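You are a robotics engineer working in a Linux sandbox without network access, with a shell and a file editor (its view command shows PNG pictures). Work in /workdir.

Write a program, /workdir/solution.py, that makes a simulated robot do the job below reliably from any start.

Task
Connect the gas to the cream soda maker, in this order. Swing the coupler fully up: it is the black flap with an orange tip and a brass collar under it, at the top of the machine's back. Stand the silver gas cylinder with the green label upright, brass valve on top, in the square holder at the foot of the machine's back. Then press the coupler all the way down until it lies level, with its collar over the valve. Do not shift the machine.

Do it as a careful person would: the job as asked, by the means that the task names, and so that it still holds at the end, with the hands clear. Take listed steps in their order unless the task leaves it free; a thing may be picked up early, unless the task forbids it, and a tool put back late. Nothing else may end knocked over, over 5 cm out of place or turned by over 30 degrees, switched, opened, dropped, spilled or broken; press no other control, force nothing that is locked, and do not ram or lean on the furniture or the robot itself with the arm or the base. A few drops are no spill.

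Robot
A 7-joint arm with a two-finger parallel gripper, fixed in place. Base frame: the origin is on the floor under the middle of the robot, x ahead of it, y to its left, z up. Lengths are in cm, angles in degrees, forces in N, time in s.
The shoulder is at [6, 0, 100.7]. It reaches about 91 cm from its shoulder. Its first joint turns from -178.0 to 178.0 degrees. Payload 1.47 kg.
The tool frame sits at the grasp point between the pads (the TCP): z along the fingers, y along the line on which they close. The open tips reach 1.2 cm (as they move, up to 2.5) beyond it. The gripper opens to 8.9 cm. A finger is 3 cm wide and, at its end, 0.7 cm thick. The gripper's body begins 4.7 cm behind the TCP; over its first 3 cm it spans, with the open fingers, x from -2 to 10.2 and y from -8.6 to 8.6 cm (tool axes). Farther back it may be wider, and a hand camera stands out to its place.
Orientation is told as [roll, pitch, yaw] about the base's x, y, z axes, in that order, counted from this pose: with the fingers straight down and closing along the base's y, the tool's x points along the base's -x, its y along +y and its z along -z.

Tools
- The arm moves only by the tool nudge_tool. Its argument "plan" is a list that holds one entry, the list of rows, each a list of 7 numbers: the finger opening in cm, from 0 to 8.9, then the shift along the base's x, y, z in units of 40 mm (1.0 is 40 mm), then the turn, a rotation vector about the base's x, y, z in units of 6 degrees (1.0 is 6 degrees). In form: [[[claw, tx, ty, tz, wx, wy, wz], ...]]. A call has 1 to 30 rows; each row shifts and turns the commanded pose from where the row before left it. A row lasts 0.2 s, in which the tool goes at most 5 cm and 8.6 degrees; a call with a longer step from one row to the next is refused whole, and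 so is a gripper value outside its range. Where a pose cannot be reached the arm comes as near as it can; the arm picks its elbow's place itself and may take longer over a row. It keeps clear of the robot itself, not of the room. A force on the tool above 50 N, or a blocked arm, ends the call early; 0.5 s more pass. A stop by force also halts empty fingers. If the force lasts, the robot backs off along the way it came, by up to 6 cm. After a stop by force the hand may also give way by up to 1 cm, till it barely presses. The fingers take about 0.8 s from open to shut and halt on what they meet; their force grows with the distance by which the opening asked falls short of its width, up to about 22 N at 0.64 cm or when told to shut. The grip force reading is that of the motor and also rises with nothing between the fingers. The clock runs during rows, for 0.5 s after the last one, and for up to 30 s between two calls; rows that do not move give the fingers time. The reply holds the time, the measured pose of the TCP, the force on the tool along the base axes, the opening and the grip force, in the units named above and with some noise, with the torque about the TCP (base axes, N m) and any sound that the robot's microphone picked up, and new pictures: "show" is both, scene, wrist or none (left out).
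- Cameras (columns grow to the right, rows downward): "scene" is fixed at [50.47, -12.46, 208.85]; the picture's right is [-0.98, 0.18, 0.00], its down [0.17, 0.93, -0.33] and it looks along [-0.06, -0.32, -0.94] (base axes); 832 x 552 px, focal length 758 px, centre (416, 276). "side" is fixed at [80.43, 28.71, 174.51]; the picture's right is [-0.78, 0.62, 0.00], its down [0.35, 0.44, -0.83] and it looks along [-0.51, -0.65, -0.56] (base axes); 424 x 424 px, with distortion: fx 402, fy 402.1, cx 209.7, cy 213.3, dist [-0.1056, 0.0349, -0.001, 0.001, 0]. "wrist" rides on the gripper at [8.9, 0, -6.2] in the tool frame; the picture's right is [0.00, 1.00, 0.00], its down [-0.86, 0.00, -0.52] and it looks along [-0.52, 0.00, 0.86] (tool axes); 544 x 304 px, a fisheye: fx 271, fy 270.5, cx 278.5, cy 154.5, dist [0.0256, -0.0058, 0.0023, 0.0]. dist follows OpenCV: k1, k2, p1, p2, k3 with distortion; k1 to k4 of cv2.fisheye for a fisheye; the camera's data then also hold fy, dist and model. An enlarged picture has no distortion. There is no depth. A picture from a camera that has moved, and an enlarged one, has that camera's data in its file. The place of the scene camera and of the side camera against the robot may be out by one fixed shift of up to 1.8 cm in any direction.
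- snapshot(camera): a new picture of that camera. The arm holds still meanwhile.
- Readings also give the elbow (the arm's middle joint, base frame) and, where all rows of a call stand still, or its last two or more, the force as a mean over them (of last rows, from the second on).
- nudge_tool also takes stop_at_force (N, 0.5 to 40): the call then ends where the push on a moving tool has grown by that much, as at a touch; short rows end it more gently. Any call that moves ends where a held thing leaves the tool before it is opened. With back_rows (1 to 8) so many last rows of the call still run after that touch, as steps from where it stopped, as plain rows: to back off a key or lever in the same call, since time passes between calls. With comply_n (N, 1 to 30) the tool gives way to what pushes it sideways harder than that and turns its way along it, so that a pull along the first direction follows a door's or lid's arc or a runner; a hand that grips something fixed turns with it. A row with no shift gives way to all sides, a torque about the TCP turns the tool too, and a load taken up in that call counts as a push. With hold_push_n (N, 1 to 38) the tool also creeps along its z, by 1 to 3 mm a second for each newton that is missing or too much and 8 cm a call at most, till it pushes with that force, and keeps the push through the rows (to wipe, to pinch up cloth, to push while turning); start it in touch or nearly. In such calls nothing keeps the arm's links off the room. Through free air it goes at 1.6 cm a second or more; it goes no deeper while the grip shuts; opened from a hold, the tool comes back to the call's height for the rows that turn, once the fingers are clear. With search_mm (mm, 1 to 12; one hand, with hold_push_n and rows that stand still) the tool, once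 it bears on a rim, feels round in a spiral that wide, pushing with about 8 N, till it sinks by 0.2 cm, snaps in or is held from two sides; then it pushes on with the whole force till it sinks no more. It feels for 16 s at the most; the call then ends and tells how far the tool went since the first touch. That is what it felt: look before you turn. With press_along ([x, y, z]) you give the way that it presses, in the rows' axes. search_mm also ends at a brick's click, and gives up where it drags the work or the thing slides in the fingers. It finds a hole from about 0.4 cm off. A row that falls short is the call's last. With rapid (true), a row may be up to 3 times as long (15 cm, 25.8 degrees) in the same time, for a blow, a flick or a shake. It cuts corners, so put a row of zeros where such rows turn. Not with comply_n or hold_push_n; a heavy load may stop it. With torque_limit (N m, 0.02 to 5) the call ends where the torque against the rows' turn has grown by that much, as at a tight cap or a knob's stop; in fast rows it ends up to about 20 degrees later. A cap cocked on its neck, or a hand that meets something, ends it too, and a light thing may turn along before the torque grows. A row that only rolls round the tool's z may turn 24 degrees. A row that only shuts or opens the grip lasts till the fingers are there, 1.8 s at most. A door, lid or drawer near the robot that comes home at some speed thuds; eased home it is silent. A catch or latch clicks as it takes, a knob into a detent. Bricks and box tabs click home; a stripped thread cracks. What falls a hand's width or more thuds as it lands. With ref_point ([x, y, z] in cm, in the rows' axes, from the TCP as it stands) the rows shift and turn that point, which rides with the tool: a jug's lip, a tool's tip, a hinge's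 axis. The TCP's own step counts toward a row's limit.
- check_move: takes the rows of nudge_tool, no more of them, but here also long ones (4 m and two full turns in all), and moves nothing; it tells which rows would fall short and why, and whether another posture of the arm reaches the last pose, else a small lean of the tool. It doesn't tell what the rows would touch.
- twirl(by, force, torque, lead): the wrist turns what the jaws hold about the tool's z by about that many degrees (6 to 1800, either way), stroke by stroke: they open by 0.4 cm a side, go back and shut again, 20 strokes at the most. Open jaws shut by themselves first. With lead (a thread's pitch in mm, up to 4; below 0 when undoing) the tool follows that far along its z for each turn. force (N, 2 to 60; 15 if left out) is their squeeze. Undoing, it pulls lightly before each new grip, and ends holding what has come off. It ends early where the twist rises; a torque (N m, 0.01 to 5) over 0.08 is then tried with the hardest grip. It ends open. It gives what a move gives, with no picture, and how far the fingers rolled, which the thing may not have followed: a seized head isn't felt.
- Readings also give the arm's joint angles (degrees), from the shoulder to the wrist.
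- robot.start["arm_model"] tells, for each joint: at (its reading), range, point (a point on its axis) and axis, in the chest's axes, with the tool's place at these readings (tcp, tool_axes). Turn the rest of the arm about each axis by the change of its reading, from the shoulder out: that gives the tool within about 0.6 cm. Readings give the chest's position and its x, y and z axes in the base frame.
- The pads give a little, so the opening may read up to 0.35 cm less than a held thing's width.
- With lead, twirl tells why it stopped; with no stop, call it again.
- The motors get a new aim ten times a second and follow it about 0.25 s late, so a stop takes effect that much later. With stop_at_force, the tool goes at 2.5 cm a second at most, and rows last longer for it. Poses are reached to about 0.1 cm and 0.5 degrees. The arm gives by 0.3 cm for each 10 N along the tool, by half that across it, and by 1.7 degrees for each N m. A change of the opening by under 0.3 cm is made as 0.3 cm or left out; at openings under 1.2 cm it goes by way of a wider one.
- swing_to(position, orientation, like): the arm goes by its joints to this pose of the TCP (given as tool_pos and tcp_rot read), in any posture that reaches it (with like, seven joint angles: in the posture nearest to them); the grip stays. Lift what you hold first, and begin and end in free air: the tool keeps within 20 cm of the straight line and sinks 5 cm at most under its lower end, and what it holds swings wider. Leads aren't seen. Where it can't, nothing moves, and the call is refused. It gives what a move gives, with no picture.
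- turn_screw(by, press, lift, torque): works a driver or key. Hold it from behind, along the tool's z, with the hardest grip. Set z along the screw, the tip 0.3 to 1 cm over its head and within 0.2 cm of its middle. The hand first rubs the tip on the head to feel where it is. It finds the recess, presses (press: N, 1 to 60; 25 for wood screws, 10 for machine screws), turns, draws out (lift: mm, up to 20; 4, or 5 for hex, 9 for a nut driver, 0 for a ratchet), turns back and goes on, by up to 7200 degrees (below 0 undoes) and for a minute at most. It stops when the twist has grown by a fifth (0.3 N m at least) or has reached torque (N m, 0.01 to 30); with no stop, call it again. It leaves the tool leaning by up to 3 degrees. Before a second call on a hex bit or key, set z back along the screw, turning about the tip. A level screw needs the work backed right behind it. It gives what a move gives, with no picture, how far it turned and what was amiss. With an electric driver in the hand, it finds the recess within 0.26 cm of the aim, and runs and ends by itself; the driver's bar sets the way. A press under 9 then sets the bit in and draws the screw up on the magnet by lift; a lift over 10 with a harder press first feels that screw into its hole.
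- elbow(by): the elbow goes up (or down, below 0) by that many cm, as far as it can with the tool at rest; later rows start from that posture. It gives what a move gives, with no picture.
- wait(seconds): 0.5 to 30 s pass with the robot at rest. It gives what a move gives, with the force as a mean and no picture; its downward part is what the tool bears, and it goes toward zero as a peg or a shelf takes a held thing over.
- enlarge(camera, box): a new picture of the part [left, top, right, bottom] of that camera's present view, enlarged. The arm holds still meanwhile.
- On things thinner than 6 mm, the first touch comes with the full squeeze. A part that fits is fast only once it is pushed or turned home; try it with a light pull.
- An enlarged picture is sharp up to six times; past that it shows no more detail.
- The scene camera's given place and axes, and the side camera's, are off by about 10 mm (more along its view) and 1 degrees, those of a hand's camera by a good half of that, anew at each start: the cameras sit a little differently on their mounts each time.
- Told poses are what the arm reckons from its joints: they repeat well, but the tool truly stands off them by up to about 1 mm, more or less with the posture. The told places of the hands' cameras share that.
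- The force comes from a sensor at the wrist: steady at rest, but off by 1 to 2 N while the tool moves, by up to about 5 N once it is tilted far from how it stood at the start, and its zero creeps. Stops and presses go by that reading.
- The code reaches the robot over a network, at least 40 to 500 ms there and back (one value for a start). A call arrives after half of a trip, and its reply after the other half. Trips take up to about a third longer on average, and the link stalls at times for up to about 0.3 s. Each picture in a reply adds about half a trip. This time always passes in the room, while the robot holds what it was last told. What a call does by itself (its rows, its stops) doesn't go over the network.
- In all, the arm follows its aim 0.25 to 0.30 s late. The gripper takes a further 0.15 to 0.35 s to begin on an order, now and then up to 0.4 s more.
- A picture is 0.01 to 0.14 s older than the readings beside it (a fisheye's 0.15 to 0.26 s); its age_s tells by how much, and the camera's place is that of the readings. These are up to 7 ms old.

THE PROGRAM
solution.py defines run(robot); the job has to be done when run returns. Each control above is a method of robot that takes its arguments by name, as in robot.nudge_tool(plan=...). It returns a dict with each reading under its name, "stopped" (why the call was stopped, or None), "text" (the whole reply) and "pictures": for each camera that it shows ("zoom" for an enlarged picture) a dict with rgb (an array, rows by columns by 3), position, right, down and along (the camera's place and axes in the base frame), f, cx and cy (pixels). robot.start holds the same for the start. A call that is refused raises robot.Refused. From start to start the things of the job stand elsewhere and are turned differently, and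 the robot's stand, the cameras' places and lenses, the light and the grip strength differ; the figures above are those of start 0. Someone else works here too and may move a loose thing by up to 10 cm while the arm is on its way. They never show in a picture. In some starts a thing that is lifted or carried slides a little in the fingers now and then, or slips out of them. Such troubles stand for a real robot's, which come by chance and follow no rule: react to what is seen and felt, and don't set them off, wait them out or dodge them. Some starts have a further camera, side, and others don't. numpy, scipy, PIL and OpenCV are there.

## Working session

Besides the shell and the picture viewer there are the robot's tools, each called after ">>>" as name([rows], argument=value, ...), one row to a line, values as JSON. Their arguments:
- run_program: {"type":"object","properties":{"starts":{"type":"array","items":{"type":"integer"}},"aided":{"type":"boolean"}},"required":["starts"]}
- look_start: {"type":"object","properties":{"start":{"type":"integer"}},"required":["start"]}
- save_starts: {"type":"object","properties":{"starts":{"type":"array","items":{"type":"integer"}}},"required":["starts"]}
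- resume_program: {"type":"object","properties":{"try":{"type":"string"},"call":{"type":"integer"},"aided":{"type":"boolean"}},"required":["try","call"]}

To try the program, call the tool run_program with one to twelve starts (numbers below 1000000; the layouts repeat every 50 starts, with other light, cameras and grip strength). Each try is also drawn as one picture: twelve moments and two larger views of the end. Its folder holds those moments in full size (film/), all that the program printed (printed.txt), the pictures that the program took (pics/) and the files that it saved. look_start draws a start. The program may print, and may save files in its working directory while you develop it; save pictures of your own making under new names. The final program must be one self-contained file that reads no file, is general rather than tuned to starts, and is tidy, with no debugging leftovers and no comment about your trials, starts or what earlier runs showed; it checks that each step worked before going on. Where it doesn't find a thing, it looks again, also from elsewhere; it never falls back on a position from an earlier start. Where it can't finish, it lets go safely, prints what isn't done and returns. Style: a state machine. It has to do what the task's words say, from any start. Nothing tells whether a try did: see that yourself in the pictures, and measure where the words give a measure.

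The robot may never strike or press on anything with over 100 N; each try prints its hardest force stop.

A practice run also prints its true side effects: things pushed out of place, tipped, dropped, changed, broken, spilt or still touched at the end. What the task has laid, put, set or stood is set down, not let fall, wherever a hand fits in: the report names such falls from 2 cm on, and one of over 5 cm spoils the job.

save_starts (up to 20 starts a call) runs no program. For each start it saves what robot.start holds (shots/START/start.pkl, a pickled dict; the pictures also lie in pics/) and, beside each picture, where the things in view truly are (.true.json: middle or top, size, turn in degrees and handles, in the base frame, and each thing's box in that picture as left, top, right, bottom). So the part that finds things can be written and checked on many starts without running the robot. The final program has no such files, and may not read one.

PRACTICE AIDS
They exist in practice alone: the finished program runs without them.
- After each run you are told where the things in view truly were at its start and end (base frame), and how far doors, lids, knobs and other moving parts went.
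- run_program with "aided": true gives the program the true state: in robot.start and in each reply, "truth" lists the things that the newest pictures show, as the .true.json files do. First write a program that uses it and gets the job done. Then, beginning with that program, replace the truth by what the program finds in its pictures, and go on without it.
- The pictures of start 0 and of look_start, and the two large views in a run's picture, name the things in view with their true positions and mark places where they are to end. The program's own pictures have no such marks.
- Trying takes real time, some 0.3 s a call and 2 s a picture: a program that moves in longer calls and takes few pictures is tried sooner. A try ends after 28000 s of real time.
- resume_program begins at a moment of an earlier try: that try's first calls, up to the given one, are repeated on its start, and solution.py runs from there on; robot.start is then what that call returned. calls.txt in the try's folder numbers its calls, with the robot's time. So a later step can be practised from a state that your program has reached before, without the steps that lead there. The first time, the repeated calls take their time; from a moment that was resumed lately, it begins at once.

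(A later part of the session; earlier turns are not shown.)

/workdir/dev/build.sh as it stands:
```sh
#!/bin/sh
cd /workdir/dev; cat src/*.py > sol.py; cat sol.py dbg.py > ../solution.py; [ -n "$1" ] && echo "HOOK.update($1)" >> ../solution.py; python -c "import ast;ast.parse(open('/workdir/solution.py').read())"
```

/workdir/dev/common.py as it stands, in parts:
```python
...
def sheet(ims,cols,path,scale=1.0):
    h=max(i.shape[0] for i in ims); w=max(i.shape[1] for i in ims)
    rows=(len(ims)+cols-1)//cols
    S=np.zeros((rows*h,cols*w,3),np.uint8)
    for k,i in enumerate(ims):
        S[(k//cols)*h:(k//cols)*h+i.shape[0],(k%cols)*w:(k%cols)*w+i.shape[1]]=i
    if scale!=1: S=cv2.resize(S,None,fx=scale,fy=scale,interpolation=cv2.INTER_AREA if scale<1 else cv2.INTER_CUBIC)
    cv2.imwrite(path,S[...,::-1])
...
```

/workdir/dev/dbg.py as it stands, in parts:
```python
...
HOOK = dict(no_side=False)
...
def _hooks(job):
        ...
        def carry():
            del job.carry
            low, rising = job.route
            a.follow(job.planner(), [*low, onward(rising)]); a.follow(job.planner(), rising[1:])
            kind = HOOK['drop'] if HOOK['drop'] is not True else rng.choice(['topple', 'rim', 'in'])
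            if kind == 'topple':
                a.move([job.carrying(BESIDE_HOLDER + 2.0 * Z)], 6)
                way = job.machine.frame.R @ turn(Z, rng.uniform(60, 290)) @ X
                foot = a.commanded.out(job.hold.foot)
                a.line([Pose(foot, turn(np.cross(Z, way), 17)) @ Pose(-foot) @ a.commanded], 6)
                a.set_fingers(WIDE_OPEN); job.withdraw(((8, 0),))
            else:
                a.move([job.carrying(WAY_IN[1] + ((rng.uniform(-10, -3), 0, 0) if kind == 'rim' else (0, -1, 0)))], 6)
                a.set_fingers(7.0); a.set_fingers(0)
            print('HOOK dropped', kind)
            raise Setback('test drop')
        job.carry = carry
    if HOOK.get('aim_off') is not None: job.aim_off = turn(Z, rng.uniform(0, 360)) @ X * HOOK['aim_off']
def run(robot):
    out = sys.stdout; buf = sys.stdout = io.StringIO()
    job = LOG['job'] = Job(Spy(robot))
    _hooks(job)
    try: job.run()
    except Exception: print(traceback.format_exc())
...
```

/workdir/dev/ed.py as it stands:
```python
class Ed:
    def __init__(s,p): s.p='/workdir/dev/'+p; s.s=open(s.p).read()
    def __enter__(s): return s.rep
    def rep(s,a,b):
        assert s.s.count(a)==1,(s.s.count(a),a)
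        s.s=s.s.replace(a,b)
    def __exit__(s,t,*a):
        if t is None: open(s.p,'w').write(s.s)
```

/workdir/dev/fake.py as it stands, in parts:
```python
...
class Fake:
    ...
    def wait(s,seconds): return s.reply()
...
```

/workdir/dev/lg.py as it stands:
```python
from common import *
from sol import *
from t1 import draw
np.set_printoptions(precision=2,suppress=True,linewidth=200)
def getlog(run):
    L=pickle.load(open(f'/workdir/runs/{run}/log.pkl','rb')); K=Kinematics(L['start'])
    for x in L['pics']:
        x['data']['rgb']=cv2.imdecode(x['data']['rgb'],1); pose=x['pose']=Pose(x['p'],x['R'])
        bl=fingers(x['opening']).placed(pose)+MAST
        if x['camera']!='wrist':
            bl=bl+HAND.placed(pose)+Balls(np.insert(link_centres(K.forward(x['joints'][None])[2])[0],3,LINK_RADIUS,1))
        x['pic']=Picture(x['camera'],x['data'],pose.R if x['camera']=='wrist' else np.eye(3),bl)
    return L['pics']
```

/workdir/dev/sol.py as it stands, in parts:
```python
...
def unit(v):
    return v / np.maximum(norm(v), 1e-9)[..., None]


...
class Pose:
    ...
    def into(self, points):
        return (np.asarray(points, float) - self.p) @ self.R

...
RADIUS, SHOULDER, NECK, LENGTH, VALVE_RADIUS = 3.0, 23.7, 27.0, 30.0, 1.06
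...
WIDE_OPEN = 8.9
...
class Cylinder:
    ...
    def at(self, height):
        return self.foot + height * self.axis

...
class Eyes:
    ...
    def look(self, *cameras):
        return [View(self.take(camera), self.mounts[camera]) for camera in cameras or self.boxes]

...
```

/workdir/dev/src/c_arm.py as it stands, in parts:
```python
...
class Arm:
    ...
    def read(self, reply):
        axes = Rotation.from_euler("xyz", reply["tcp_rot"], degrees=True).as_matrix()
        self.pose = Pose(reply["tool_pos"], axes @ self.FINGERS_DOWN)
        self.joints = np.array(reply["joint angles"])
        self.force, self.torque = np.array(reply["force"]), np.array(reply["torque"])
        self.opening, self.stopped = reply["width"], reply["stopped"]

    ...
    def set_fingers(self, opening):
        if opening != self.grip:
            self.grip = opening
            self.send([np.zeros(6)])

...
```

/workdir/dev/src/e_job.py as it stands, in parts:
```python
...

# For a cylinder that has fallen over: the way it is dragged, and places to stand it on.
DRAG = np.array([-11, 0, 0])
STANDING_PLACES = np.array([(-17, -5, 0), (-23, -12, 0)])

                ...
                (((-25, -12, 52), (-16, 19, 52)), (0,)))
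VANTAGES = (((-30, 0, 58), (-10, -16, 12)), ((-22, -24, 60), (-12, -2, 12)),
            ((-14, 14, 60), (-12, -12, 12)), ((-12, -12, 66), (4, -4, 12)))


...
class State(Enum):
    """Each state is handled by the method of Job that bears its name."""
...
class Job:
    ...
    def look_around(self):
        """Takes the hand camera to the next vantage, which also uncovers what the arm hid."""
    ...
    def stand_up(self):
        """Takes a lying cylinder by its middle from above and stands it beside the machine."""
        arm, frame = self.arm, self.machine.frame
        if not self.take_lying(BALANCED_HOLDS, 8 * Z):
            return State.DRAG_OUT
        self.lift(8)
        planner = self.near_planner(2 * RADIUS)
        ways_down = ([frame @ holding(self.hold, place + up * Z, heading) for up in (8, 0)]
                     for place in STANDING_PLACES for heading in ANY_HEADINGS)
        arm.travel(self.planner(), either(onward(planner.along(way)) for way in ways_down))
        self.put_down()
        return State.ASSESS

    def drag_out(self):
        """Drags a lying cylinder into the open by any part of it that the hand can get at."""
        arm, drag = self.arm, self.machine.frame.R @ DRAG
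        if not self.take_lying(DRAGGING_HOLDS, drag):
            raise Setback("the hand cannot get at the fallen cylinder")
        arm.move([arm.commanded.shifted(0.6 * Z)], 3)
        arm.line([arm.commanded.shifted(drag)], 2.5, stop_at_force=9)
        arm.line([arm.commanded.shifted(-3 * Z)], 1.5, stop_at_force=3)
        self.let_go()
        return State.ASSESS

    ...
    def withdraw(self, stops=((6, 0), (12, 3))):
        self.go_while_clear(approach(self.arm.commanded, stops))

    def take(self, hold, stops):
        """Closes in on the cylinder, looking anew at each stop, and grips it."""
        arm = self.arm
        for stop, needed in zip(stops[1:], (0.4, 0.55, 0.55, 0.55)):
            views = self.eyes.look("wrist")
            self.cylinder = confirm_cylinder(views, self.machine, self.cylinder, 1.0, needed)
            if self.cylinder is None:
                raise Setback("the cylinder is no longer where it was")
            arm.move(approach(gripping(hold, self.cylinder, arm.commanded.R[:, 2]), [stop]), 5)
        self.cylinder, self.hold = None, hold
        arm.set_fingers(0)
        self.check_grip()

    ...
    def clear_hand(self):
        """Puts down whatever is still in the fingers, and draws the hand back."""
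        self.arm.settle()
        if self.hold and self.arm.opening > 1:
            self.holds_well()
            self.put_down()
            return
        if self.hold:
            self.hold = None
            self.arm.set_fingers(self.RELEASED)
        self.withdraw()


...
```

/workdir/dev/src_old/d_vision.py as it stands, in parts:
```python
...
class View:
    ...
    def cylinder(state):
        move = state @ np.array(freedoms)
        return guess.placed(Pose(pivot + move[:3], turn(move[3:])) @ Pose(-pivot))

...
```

>>> run_program(starts=[9,10,11,12,15], aided=true)

```text
start 9: the program ran to its end; ended at 135 s after 94 calls; force stops 0; side effects: cylinder tipped; cylinder was dropped, not set down; picture: runs/021_start9/film.png
truly, at the start (base frame, cm): gas cylinder coupler middle [53.0, -44.6, 124.2], turned to -3.0 degrees (shut -3.0, open 110.0); spare gas cylinder middle [19.7, -60.8, 105.0], turned 139.0 degrees; gas cylinder bay top [53.3, -43.9, 92.0], turned -25.0 degrees; notebook middle [60.1, -5.7, 90.6], turned 139.0 degrees
truly, at the end (base frame, cm): gas cylinder coupler middle [50.3, -50.5, 131.5], turned to 110.0 degrees (shut -3.0, open 110.0); spare gas cylinder middle [33.5, -53.3, 93.0], turned 157.0 degrees; gas cylinder bay top [53.3, -43.9, 92.0], turned -25.0 degrees; soda maker middle [50.4, -50.2, 107.5], turned -25.0 degrees; soda maker clamp middle [47.8, -55.8, 117.6], slid to 0.03 (shut 0.0, open 3.8); soda maker gas button middle [48.1, -55.2, 125.4], slid to -0.0 (shut 0.0, open 0.4); walnut middle [72.9, -35.4, 92.1], turned -21.0 degrees; notebook middle [60.1, -5.7, 90.6], turned 139.0 degrees; walnut middle [75.8, -39.1, 92.1], turned -89.0 degrees; walnut middle [76.3, -31.8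, 92.1], turned 74.0 degrees; walnut middle [77.4, -35.6, 92.1], turned -46.0 degrees; walnut middle [79.8, -38.8, 92.1], turned 48.0 degrees; walnut middle [80.4, -31.6, 92.1], turned 120.0 degrees; walnut middle [80.0, -42.7, 92.1], turned 143.0 degrees
truly, parts that move: gas cylinder coupler turns from -3 (shut) to 110 (open) degrees: -3 at the start, -3 to 110 on the way, 110 at the end; soda maker gas button slides from 0 (shut) to 4 (open) mm: -0 at the start, -0 to -0 on the way, -0 at the end; soda maker clamp slides from 0 (shut) to 38 (open) mm: 0.2 at the start, 0.2 to 0.3 on the way, 0.3 at the end; baking chest top drawer slides from 0 (shut) to 406 (open) mm: 0 at the start, 0 to 0 on the way, 0 at the end
HOOK dropped topple
Setback in CARRY: test drop
Setback in RECOVER: nothing bears the cylinder
Setback in RECOVER: nothing bears the cylinder
Setback in RECOVER: nothing bears the cylinder
Setback in RECOVER: nothing bears the cylinder
Setback in RECOVER: nothing bears the cylinder
Setback in RECOVER: nothing bears the cylinder
Setback in RECOVER: nothing bears the cylinder
Setback in RECOVER: nothing bears the cylinder
Setback in RECOVER: nothing bears the cylinder
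Setback in RECOVER: nothing bears the cylinder
Setback in RECOVER: nothing bears the cylinder
Setback in RECOVER: nothing bears the cylinder
The hand could not be cleared: nothing bears the cylinder
Not done: standing the cylinder in the holder; pressing the coupler home.
locate survey assess lift_coupler assess pick_up recover recover recover recover recover recover recover recover recover recover recover recover finish

start 10: the program ran to its end; ended at 123 s after 93 calls; force stops 0; side effects: cylinder tipped; cylinder was dropped, not set down; picture: runs/021_start10/film.png
truly, at the start (base frame, cm): gas cylinder coupler middle [60.1, -30.5, 124.2], turned to -3.0 degrees (shut -3.0, open 110.0); spare gas cylinder middle [33.9, -53.0, 105.0], turned -30.0 degrees; gas cylinder bay top [60.4, -29.8, 92.0], turned -25.0 degrees; soda maker middle [57.5, -36.0, 107.5], turned -25.0 degrees; soda maker gas button middle [55.2, -41.0, 125.4], slid to -0.0 (shut 0.0, open 0.4)
truly, at the end (base frame, cm): gas cylinder coupler middle [57.3, -36.3, 131.5], turned to 110.0 degrees (shut -3.0, open 110.0); spare gas cylinder middle [33.8, -34.6, 93.0], turned -49.0 degrees; gas cylinder bay top [60.4, -29.8, 92.0], turned -25.0 degrees; soda maker middle [57.5, -36.0, 107.5], turned -25.0 degrees; soda maker clamp middle [54.9, -41.6, 117.6], slid to 0.03 (shut 0.0, open 3.8); soda maker gas button middle [55.2, -41.0, 125.4], slid to -0.0 (shut 0.0, open 0.4); notebook middle [67.2, 8.5, 90.6], turned 139.0 degrees; walnut middle [80.0, -21.3, 92.1], turned -21.0 degrees; walnut middle [83.4, -17.6, 92.1], turned 74.0 degrees; walnut middle [82.8, -25.0, 92.1], turned -89.0 degrees; walnut middle [84.5, -21.4, 92.1], turned -46.0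 degrees
truly, parts that move: gas cylinder coupler turns from -3 (shut) to 110 (open) degrees: -3 at the start, -3 to 110 on the way, 110 at the end; soda maker gas button slides from 0 (shut) to 4 (open) mm: -0 at the start, -0 to -0 on the way, -0 at the end; soda maker clamp slides from 0 (shut) to 38 (open) mm: 0.2 at the start, 0.2 to 0.3 on the way, 0.3 at the end
HOOK dropped topple
Setback in CARRY: test drop
Setback in RECOVER: nothing bears the cylinder
Setback in RECOVER: nothing bears the cylinder
Setback in RECOVER: nothing bears the cylinder
Setback in RECOVER: nothing bears the cylinder
Setback in RECOVER: nothing bears the cylinder
Setback in RECOVER: nothing bears the cylinder
Setback in RECOVER: nothing bears the cylinder
Setback in RECOVER: nothing bears the cylinder
Setback in RECOVER: nothing bears the cylinder
Setback in RECOVER: nothing bears the cylinder
Setback in RECOVER: nothing bears the cylinder
Setback in RECOVER: nothing bears the cylinder
The hand could not be cleared: nothing bears the cylinder
Not done: standing the cylinder in the holder; pressing the coupler home.
locate survey assess lift_coupler assess pick_up recover recover recover recover recover recover recover recover recover recover recover recover finish

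start 11: the program ran to its end; ended at 313 s after 171 calls; force stops 0; side effects: none; picture: runs/021_start11/film.png
truly, at the start (base frame, cm): gas cylinder coupler middle [51.7, 38.9, 124.2], turned to -3.0 degrees (shut -3.0, open 110.0); spare gas cylinder middle [58.8, 4.2, 105.0], turned -29.0 degrees; gas cylinder bay top [51.0, 39.2, 92.0], turned 65.0 degrees; soda maker gas button middle [62.2, 33.9, 125.4], slid to -0.0 (shut 0.0, open 0.4)
truly, at the end (base frame, cm): gas cylinder coupler middle [51.6, 38.9, 124.4], turned to -0.6 degrees (shut -3.0, open 110.0); spare gas cylinder middle [50.8, 39.5, 107.0], turned -125.0 degrees; soda maker gas button middle [62.2, 33.9, 125.4], slid to -0.0 (shut 0.0, open 0.4); soda maker clamp middle [62.8, 33.7, 117.6], slid to 0.04 (shut 0.0, open 3.8); soda maker middle [57.2, 36.3, 107.5], turned 65.0 degrees
truly, parts that move: gas cylinder coupler turns from -3 (shut) to 110 (open) degrees: -3 at the start, -3 to 110 on the way, -0.6 at the end; soda maker gas button slides from 0 (shut) to 4 (open) mm: -0 at the start, -0 to -0 on the way, -0 at the end; soda maker clamp slides from 0 (shut) to 38 (open) mm: 0.2 at the start, 0.2 to 0.4 on the way, 0.4 at the end; baking chest top drawer slides from 0 (shut) to 406 (open) mm: 0 at the start, 0 to 0 on the way, 0 at the end
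HOOK dropped topple
Setback in CARRY: test drop
Setback in LOOK_AROUND: the place is out of the arm's reach
Setback in STAND_UP: the cylinder is no longer where it was
Setback in STAND_UP: the cylinder is no longer where it was
Setback in STAND_UP: the cylinder is no longer where it was
Setback in STAND_UP: the cylinder is no longer where it was
Done: the gas is connected; the machine is 0.0 cm from where it was.
locate survey assess lift_coupler assess pick_up recover assess look_around assess look_around recover assess stand_up recover assess stand_up recover assess stand_up recover assess stand_up recover assess stand_up assess pick_up carry set_in assess press_coupler assess finish

start 12: the program ran to its end; ended at 225 s after 130 calls; force stops 0; side effects: none; picture: runs/021_start12/film.png
truly, at the start (base frame, cm): gas cylinder coupler middle [69.0, -4.1, 124.2], turned to -3.0 degrees (shut -3.0, open 110.0); spare gas cylinder middle [52.7, -39.5, 105.0], turned -115.0 degrees; gas cylinder bay top [68.8, -3.3, 92.0], turned 20.0 degrees; soda maker gas button middle [73.0, -15.0, 125.4], slid to -0.0 (shut 0.0, open 0.4); soda maker middle [71.1, -9.8, 107.5], turned 20.0 degrees; soda maker clamp middle [73.2, -15.6, 117.7], slid to 0.02 (shut 0.0, open 3.8)
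truly, at the end (base frame, cm): gas cylinder coupler middle [69.0, -4.0, 124.4], turned to -0.6 degrees (shut -3.0, open 110.0); spare gas cylinder middle [68.7, -3.3, 107.0], turned -4.0 degrees; gas cylinder bay top [68.8, -3.3, 92.0], turned 20.0 degrees; soda maker gas button middle [73.0, -15.0, 125.4], slid to -0.0 (shut 0.0, open 0.4); soda maker clamp middle [73.2, -15.6, 117.6], slid to 0.05 (shut 0.0, open 3.8); soda maker middle [71.1, -9.8, 107.5], turned 20.0 degrees
truly, parts that move: gas cylinder coupler turns from -3 (shut) to 110 (open) degrees: -3 at the start, -3 to 110 on the way, -0.6 at the end; soda maker gas button slides from 0 (shut) to 4 (open) mm: -0 at the start, -0 to -0 on the way, -0 at the end; soda maker clamp slides from 0 (shut) to 38 (open) mm: 0.2 at the start, 0.2 to 0.5 on the way, 0.5 at the end; baking chest top drawer slides from 0 (shut) to 406 (open) mm: 0 at the start, 0 to 0 on the way, 0 at the end
HOOK dropped topple
Setback in CARRY: test drop
Done: the gas is connected; the machine is 0.0 cm from where it was.
locate survey assess lift_coupler assess pick_up recover assess look_around assess stand_up assess pick_up carry set_in assess press_coupler assess finish

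start 15: the program ran to its end; ended at 241 s after 139 calls; force stops 0; side effects: none; picture: runs/021_start15/film.png
truly, at the start (base frame, cm): gas cylinder coupler middle [14.1, 69.0, 124.2], turned to -3.0 degrees (shut -3.0, open 110.0); spare gas cylinder middle [40.4, 65.7, 105.0], turned 75.0 degrees; gas cylinder bay top [13.3, 68.8, 92.0], turned 110.0 degrees
truly, at the end (base frame, cm): gas cylinder coupler middle [14.0, 69.0, 124.4], turned to -0.6 degrees (shut -3.0, open 110.0); spare gas cylinder middle [13.1, 68.6, 107.0], turned 88.0 degrees; gas cylinder bay top [13.3, 68.8, 92.0], turned 110.0 degrees; soda maker gas button middle [25.0, 73.0, 125.4], slid to -0.0 (shut 0.0, open 0.4); soda maker clamp middle [25.6, 73.2, 117.6], slid to 0.05 (shut 0.0, open 3.8); soda maker middle [19.8, 71.1, 107.5], turned 110.0 degrees
truly, parts that move: gas cylinder coupler turns from -3 (shut) to 110 (open) degrees: -3 at the start, -3 to 110 on the way, -0.6 at the end; soda maker gas button slides from 0 (shut) to 4 (open) mm: -0 at the start, -0 to -0 on the way, -0 at the end; soda maker clamp slides from 0 (shut) to 38 (open) mm: 0.2 at the start, 0.2 to 0.5 on the way, 0.5 at the end
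HOOK dropped topple
Setback in CARRY: test drop
Setback in RECOVER: nothing bears the cylinder
Setback in RECOVER: nothing bears the cylinder
Setback in RECOVER: nothing bears the cylinder
Done: the gas is connected; the machine is 0.0 cm from where it was.
locate survey assess lift_coupler assess pick_up recover recover recover recover assess look_around assess stand_up assess pick_up carry set_in assess press_coupler assess finish
```

```bash
cd /workdir/runs; for r in 11 12 15; do echo "##### $r"; sed -n '/HOOK dropped/,/== pick_up/p' 021_start$r/full.txt | grep -v "track_\|wait t=\|pic .* s[ci]" | cut -c1-175 | awk '/== assess|== look|== stand/{print;next} /evidence.*lies|confirm_cylinder.*\[.* .* .* .* .*\] shares|wrist true|Setback/{print}' | head -60; done
```

```text
##### 11
Setback in CARRY: test drop
   #58 pic 22 wrist true cyl [-19.81   9.89  13.4 ] tilt 38 in hand [-4.57  1.02  3.12]
== assess
   #63 pic 24 wrist true cyl [-22.87  15.31   3.  ] tilt 90 in hand [-24.54   4.25   3.55]
      fit confirm_cylinder [ 0.43  0.09 -0.33 -0.5   0.84] shares [0.62 0.56 0.62]
        evidence scene [-27.18  23.39   3.53] lies 0.16
        evidence wrist [-27.18  23.39   3.53] lies 0.41
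        evidence side [-27.18  23.39   3.53] lies 0.2
      fit confirm_cylinder [ 0.12  0.12 -0.15 -0.58 -0.6 ] shares [0.34 0.27 0.29]
        evidence scene [-32.02  20.51   1.96] lies 0.15
        evidence wrist [-32.02  20.51   1.96] lies 0.31
        evidence side [-32.02  20.51   1.96] lies 0.13
      fit confirm_cylinder [-0.03  0.02  0.06 -0.02  0.13] shares [0.26 0.35 0.54]
        evidence scene [-23.87  25.87   3.12] lies 0.08
        evidence wrist [-23.87  25.87   3.12] lies 0.3
        evidence side [-23.87  25.87   3.12] lies 0.21
== look_around
== assess
   #69 pic 27 wrist true cyl [-22.87  15.31   3.  ] tilt 90 in hand [-43.14   9.63  16.23]
      fit confirm_cylinder [-0.07  0.21  0.02  0.3  -0.21] shares [0.37 0.24 0.31]
        evidence scene [ 11.68 -24.16   3.  ] lies 0.19
        evidence wrist [ 11.68 -24.16   3.  ] lies 0.16
        evidence side [ 11.68 -24.16   3.  ] lies 0.14
      fit confirm_cylinder [-0.1   0.14  0.39  0.58 -0.12] shares [0.35 0.28 0.36]
        evidence scene [ 14.31 -21.19   3.28] lies 0.15
        evidence wrist [ 14.31 -21.19   3.28] lies 0.13
        evidence side [ 14.31 -21.19   3.28] lies 0.15
      fit confirm_cylinder [-0.17  0.13 -0.27 -0.33  0.89] shares [0.37 0.27 0.21]
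        evidence scene [ 17.04 -12.74   3.7 ] lies 0.14
        evidence wrist [ 17.04 -12.74   3.7 ] lies 0.08
        evidence side [ 17.04 -12.74   3.7 ] lies 0.07
== look_around
Setback in LOOK_AROUND: the place is out of the arm's reach
== assess
   #74 pic 30 wrist true cyl [-22.87  15.31   3.  ] tilt 90 in hand [-45.4   10.81  29.82]
      fit confirm_cylinder [ 0.03  0.   -0.34 -1.12 -0.73] shares [0.52 0.46 0.49]
        evidence scene [-18.28   0.76   1.45] lies 0.5
        evidence wrist [-18.28   0.76   1.45] lies 0.36
        evidence side [-18.28   0.76   1.45] lies 0.38
== stand_up
   #78 pic 32 wrist true cyl [-22.87  15.31   3.  ] tilt 90 in hand [-1.67 -1.2   8.3 ]
      fit confirm_cylinder [-0.39  0.27  0.16  0.78  0.74] shares [0.37]
        evidence wrist [-17.7    1.85   2.78] lies 0.37
Setback in STAND_UP: the cylinder is no longer where it was
== assess
   #82 pic 34 wrist true cyl [-22.87  15.31   3.  ] tilt 90 in hand [-1.86 -1.12 23.34]
      fit confirm_cylinder [-0.   -0.06 -0.35  0.32 -0.19] shares [0.6  0.84 0.73]
        evidence scene [-15.71   2.08   3.03] lies None
        evidence wrist [-15.71   2.08   3.03] lies 0.65
        evidence side [-15.71   2.08   3.03] lies 0.51
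== stand_up
   #85 pic 36 wrist true cyl [-22.87  15.31   3.  ] tilt 90 in hand [-1.64  0.12  9.41]
      fit confirm_cylinder [-0.06  0.01  0.   -0.16  0.16] shares [0.77]
        evidence wrist [-15.73   2.2    3.08] lies 0.64
   #87 pic 37 wrist true cyl [-22.87  15.31   3.  ] tilt 90 in hand [-1.52  0.14  5.9 ]
      fit confirm_cylinder [-0.12 -0.01 -0.01 -0.22 -0.1 ] shares [0.64]
        evidence wrist [-15.86   2.4    2.82] lies 0.5
Setback in STAND_UP: the cylinder is no longer where it was
== assess
   #91 pic 39 wrist true cyl [-22.87  15.31   3.  ] tilt 90 in hand [-1.72  0.05 20.93]
##### 12
Setback in CARRY: test drop
   #57 pic 22 wrist true cyl [-21.46   6.19  14.08] tilt 31 in hand [-5.08  1.24  3.23]
== assess
   #62 pic 24 wrist true cyl [-18.41  21.15   2.88] tilt 90 in hand [-29.85   0.07   2.02]
      fit confirm_cylinder [ 0.18 -0.07 -0.25  0.69  0.58] shares [0.44 0.65 0.45]
        evidence scene [-25.78  28.06   4.09] lies 0.2
        evidence wrist [-25.78  28.06   4.09] lies 0.34
        evidence side [-25.78  28.06   4.09] lies 0.08
      fit confirm_cylinder [-0.31  0.12 -0.13  2.63 -0.1 ] shares [0.37 0.51 0.34]
        evidence scene [-29.82  26.8    4.73] lies 0.2
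        evidence wrist [-29.82  26.8    4.73] lies 0.32
        evidence side [-29.82  26.8    4.73] lies 0.07
      fit confirm_cylinder [-0.17  0.04 -0.19  0.99  0.17] shares [0.34 0.38 0.43]
        evidence scene [-19.9   31.71   3.87] lies 0.19
        evidence wrist [-19.9   31.71   3.87] lies 0.23
        evidence side [-19.9   31.71   3.87] lies 0.08
== look_around
== assess
   #67 pic 27 wrist true cyl [-17.37  21.95   2.88] tilt 90 in hand [-48.38   3.78  13.35]
      fit confirm_cylinder [-0.46  0.14  0.06 -0.15  0.72] shares [0.42 0.52 0.64]
        evidence scene [-9.92  9.07  3.64] lies 0.45
        evidence wrist [-9.92  9.07  3.64] lies 0.45
        evidence side [-9.92  9.07  3.64] lies 0.43
== stand_up
   #71 pic 29 wrist true cyl [-17.37  21.95   2.88] tilt 90 in hand [-1.53 -1.12  9.16]
      fit confirm_cylinder [ 0.25  0.34  0.46  0.12 -0.78] shares [0.8]
        evidence wrist [-8.16 10.29  2.91] lies 0.74
   #73 pic 30 wrist true cyl [-17.37  21.95   2.88] tilt 90 in hand [-1.43  0.07  5.48]
      fit confirm_cylinder [ 0.   -0.   -0.01  0.09 -0.07] shares [0.79]
        evidence wrist [-8.17 10.28  2.9 ] lies 0.78
== assess
   #83 pic 32 wrist true cyl [-22.89 -11.93  14.88] tilt 0 in hand [ 7.96  0.05 10.45]
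##### 15
Setback in CARRY: test drop
   #58 pic 22 wrist true cyl [-20.39   9.67  13.7 ] tilt 36 in hand [-4.32  1.05  2.83]
Setback in RECOVER: nothing bears the cylinder
   #61 pic 23 wrist true cyl [-19.62   8.32  11.5 ] tilt 51 in hand [-2.53  0.42  4.39]
Setback in RECOVER: nothing bears the cylinder
   #64 pic 24 wrist true cyl [-19.62   8.32  11.5 ] tilt 51 in hand [-2.53  0.42  4.39]
Setback in RECOVER: nothing bears the cylinder
   #67 pic 25 wrist true cyl [-19.62   8.32  11.5 ] tilt 51 in hand [-2.53  0.41  4.39]
== assess
   #72 pic 27 wrist true cyl [-18.81   8.77  11.  ] tilt 54 in hand [-3.75 -0.3   5.41]
      fit confirm_cylinder [-0.01 -0.01  0.21  0.    0.46] shares [0.36 0.56 0.24]
        evidence scene [-30.94  24.84   3.48] lies 0.16
        evidence wrist [-30.94  24.84   3.48] lies 0.44
        evidence side [-30.94  24.84   3.48] lies 0.09
      fit confirm_cylinder [-0.1  -0.11 -0.22  0.51 -0.3 ] shares [0.45 0.29 0.54]
        evidence scene [-36.03   6.35   3.04] lies 0.3
        evidence wrist [-36.03   6.35   3.04] lies 0.15
        evidence side [-36.03   6.35   3.04] lies 0.3
      fit confirm_cylinder [-0.28  0.09 -0.2   0.98  0.6 ] shares [0.39 0.39 0.63]
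        evidence scene [-29.54  17.47   4.32] lies 0.27
        evidence wrist [-29.54  17.47   4.32] lies 0.14
        evidence side [-29.54  17.47   4.32] lies 0.36
== look_around
== assess
   #78 pic 30 wrist true cyl [-29.58  -6.55   3.  ] tilt 90 in hand [-27.77  19.75  30.29]
      fit confirm_cylinder [-0.09  0.06 -0.08 -0.13 -0.72] shares [0.79 0.75 0.66]
        evidence scene [-15.08  -4.04   2.16] lies 0.51
        evidence wrist [-15.08  -4.04   2.16] lies 0.48
        evidence side [-15.08  -4.04   2.16] lies 0.42
== stand_up
   #82 pic 32 wrist true cyl [-29.58  -6.55   3.  ] tilt 90 in hand [ 1.27 -0.12  8.96]
      fit confirm_cylinder [ 0.13 -0.12  0.   -0.4   1.15] shares [0.77]
        evidence wrist [-15.4   -4.19   3.08] lies 0.71
   #84 pic 33 wrist true cyl [-29.58  -6.55   3.  ] tilt 90 in hand [ 0.87 -0.06  5.56]
      fit confirm_cylinder [-0.12  0.09  0.03  0.29 -0.29] shares [0.67]
        evidence wrist [-15.16  -3.95   2.98] lies 0.67
== assess
   #94 pic 35 wrist true cyl [-22.9  -12.11  15.  ] tilt 0 in hand [-8.66 -0.18  8.25]
```

```bash
cd /workdir/dev; cat > t7.py <<'E'
from lg import *
import sys
ims=[]
for run,ids in (('021_start11',(23,24,26,29,30,37)),('021_start12',(23,24,26))):
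    P=getlog(run)
    for i in ids: ims.append(cv2.resize(P[i]['data']['rgb'],(600,400)))
sheet(ims,3,'a.png'); print([x for x in P[24]['truth'] if 'spare' in x['name']])
E
python t7.py
```

```text
[{'name': 'spare gas cylinder', 'centre': [44.1, 10.2, 93.0], 'size': [6.0, 6.0, 30.0], 'yaw': 58.0, 'tilt': 90, 'foot_top_z': [89.9, 96.1]}]
```

View /workdir/dev/a.png

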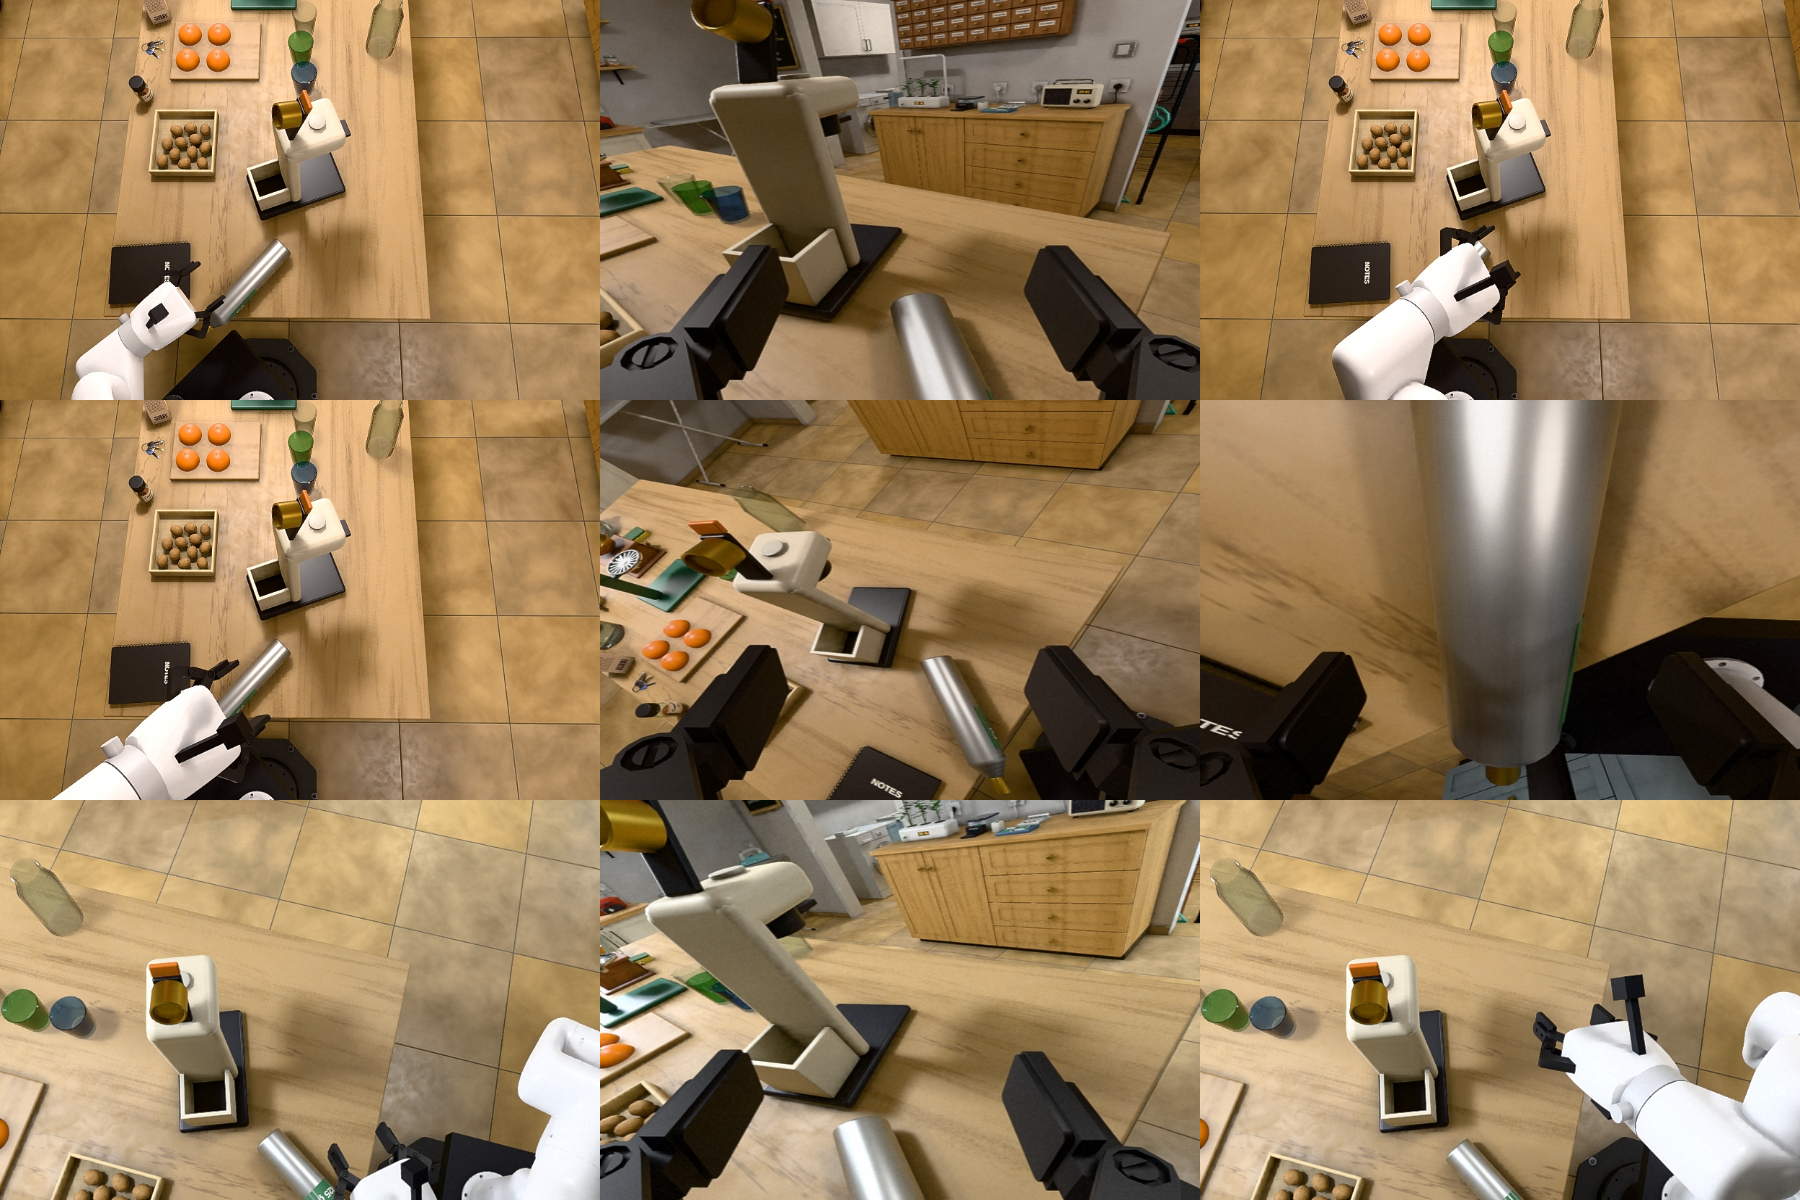

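```bash
cd /workdir/dev; python - <<'E'
from ed import Ed
with Ed('src/e_job.py') as rep:
    rep('''VANTAGES = (((-30, 0, 58), (-10, -16, 12)), ((-22, -24, 60), (-12, -2, 12)),
            ((-14, 14, 60), (-12, -12, 12)), ((-12, -12, 66), (4, -4, 12)))
''','''VANTAGES = (((-32, 8, 54), (-26, 6, 0)), ((-30, -12, 55), (-20, -22, 0)),
            ((-18, 20, 55), (-10, 20, 0)), ((-16, -8, 62), (8, -12, 0)))
''')
    rep('''        if self.hold and self.arm.opening > 1:
''','''        if self.hold and 1 < self.arm.opening < 2 * RADIUS + 0.5:
''')
    rep('''        arm, drag = self.arm, self.machine.frame.R @ DRAG
''','''        arm, frame = self.arm, self.machine.frame
        way = STANDING_PLACES[0] - frame.into(self.cylinder.at(LENGTH / 2)) * [1, 1, 0]
        drag = frame.R @ (11 * (-X if way[0] < -4 else unit(way)))
''')
    rep('''# For a cylinder that has fallen over: the way it is dragged, and places to stand it on.
DRAG = np.array([-11, 0, 0])
''','''# Open places to stand the cylinder on if it has fallen over.
''')
    rep('''        for stop, needed in zip(stops[1:], (0.4, 0.55, 0.55, 0.55)):
            views = self.eyes.look("wrist")
''','''        for count, stop in enumerate(stops[1:]):
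            needed = 0.4 if count == 0 or self.cylinder.lies else 0.55
            views = self.eyes.look("wrist")
''')
with Ed('dbg.py') as rep:
    rep('''            print('HOOK dropped', kind)
''','''            print('HOOK dropped', kind)
            if HOOK.get('tour'):
                job.clear_hand(); a.read(job.robot.wait(seconds=4)); job.eyes.look()
                for k in range(len(VANTAGES)):
                    job.visits[State.LOOK_AROUND] = k + 1
                    try: job.look_around(); job.eyes.look()
                    except Setback as e: print('tour', k, e)
                return State.FINISH
''')
    rep("a.set_fingers(WIDE_OPEN); job.withdraw(((8, 0),))","a.set_fingers(WIDE_OPEN); job.withdraw(((8, 4), (10, 14)))")
E
sh build.sh "drop=True, tour=True"
```

```text
(no output)
```

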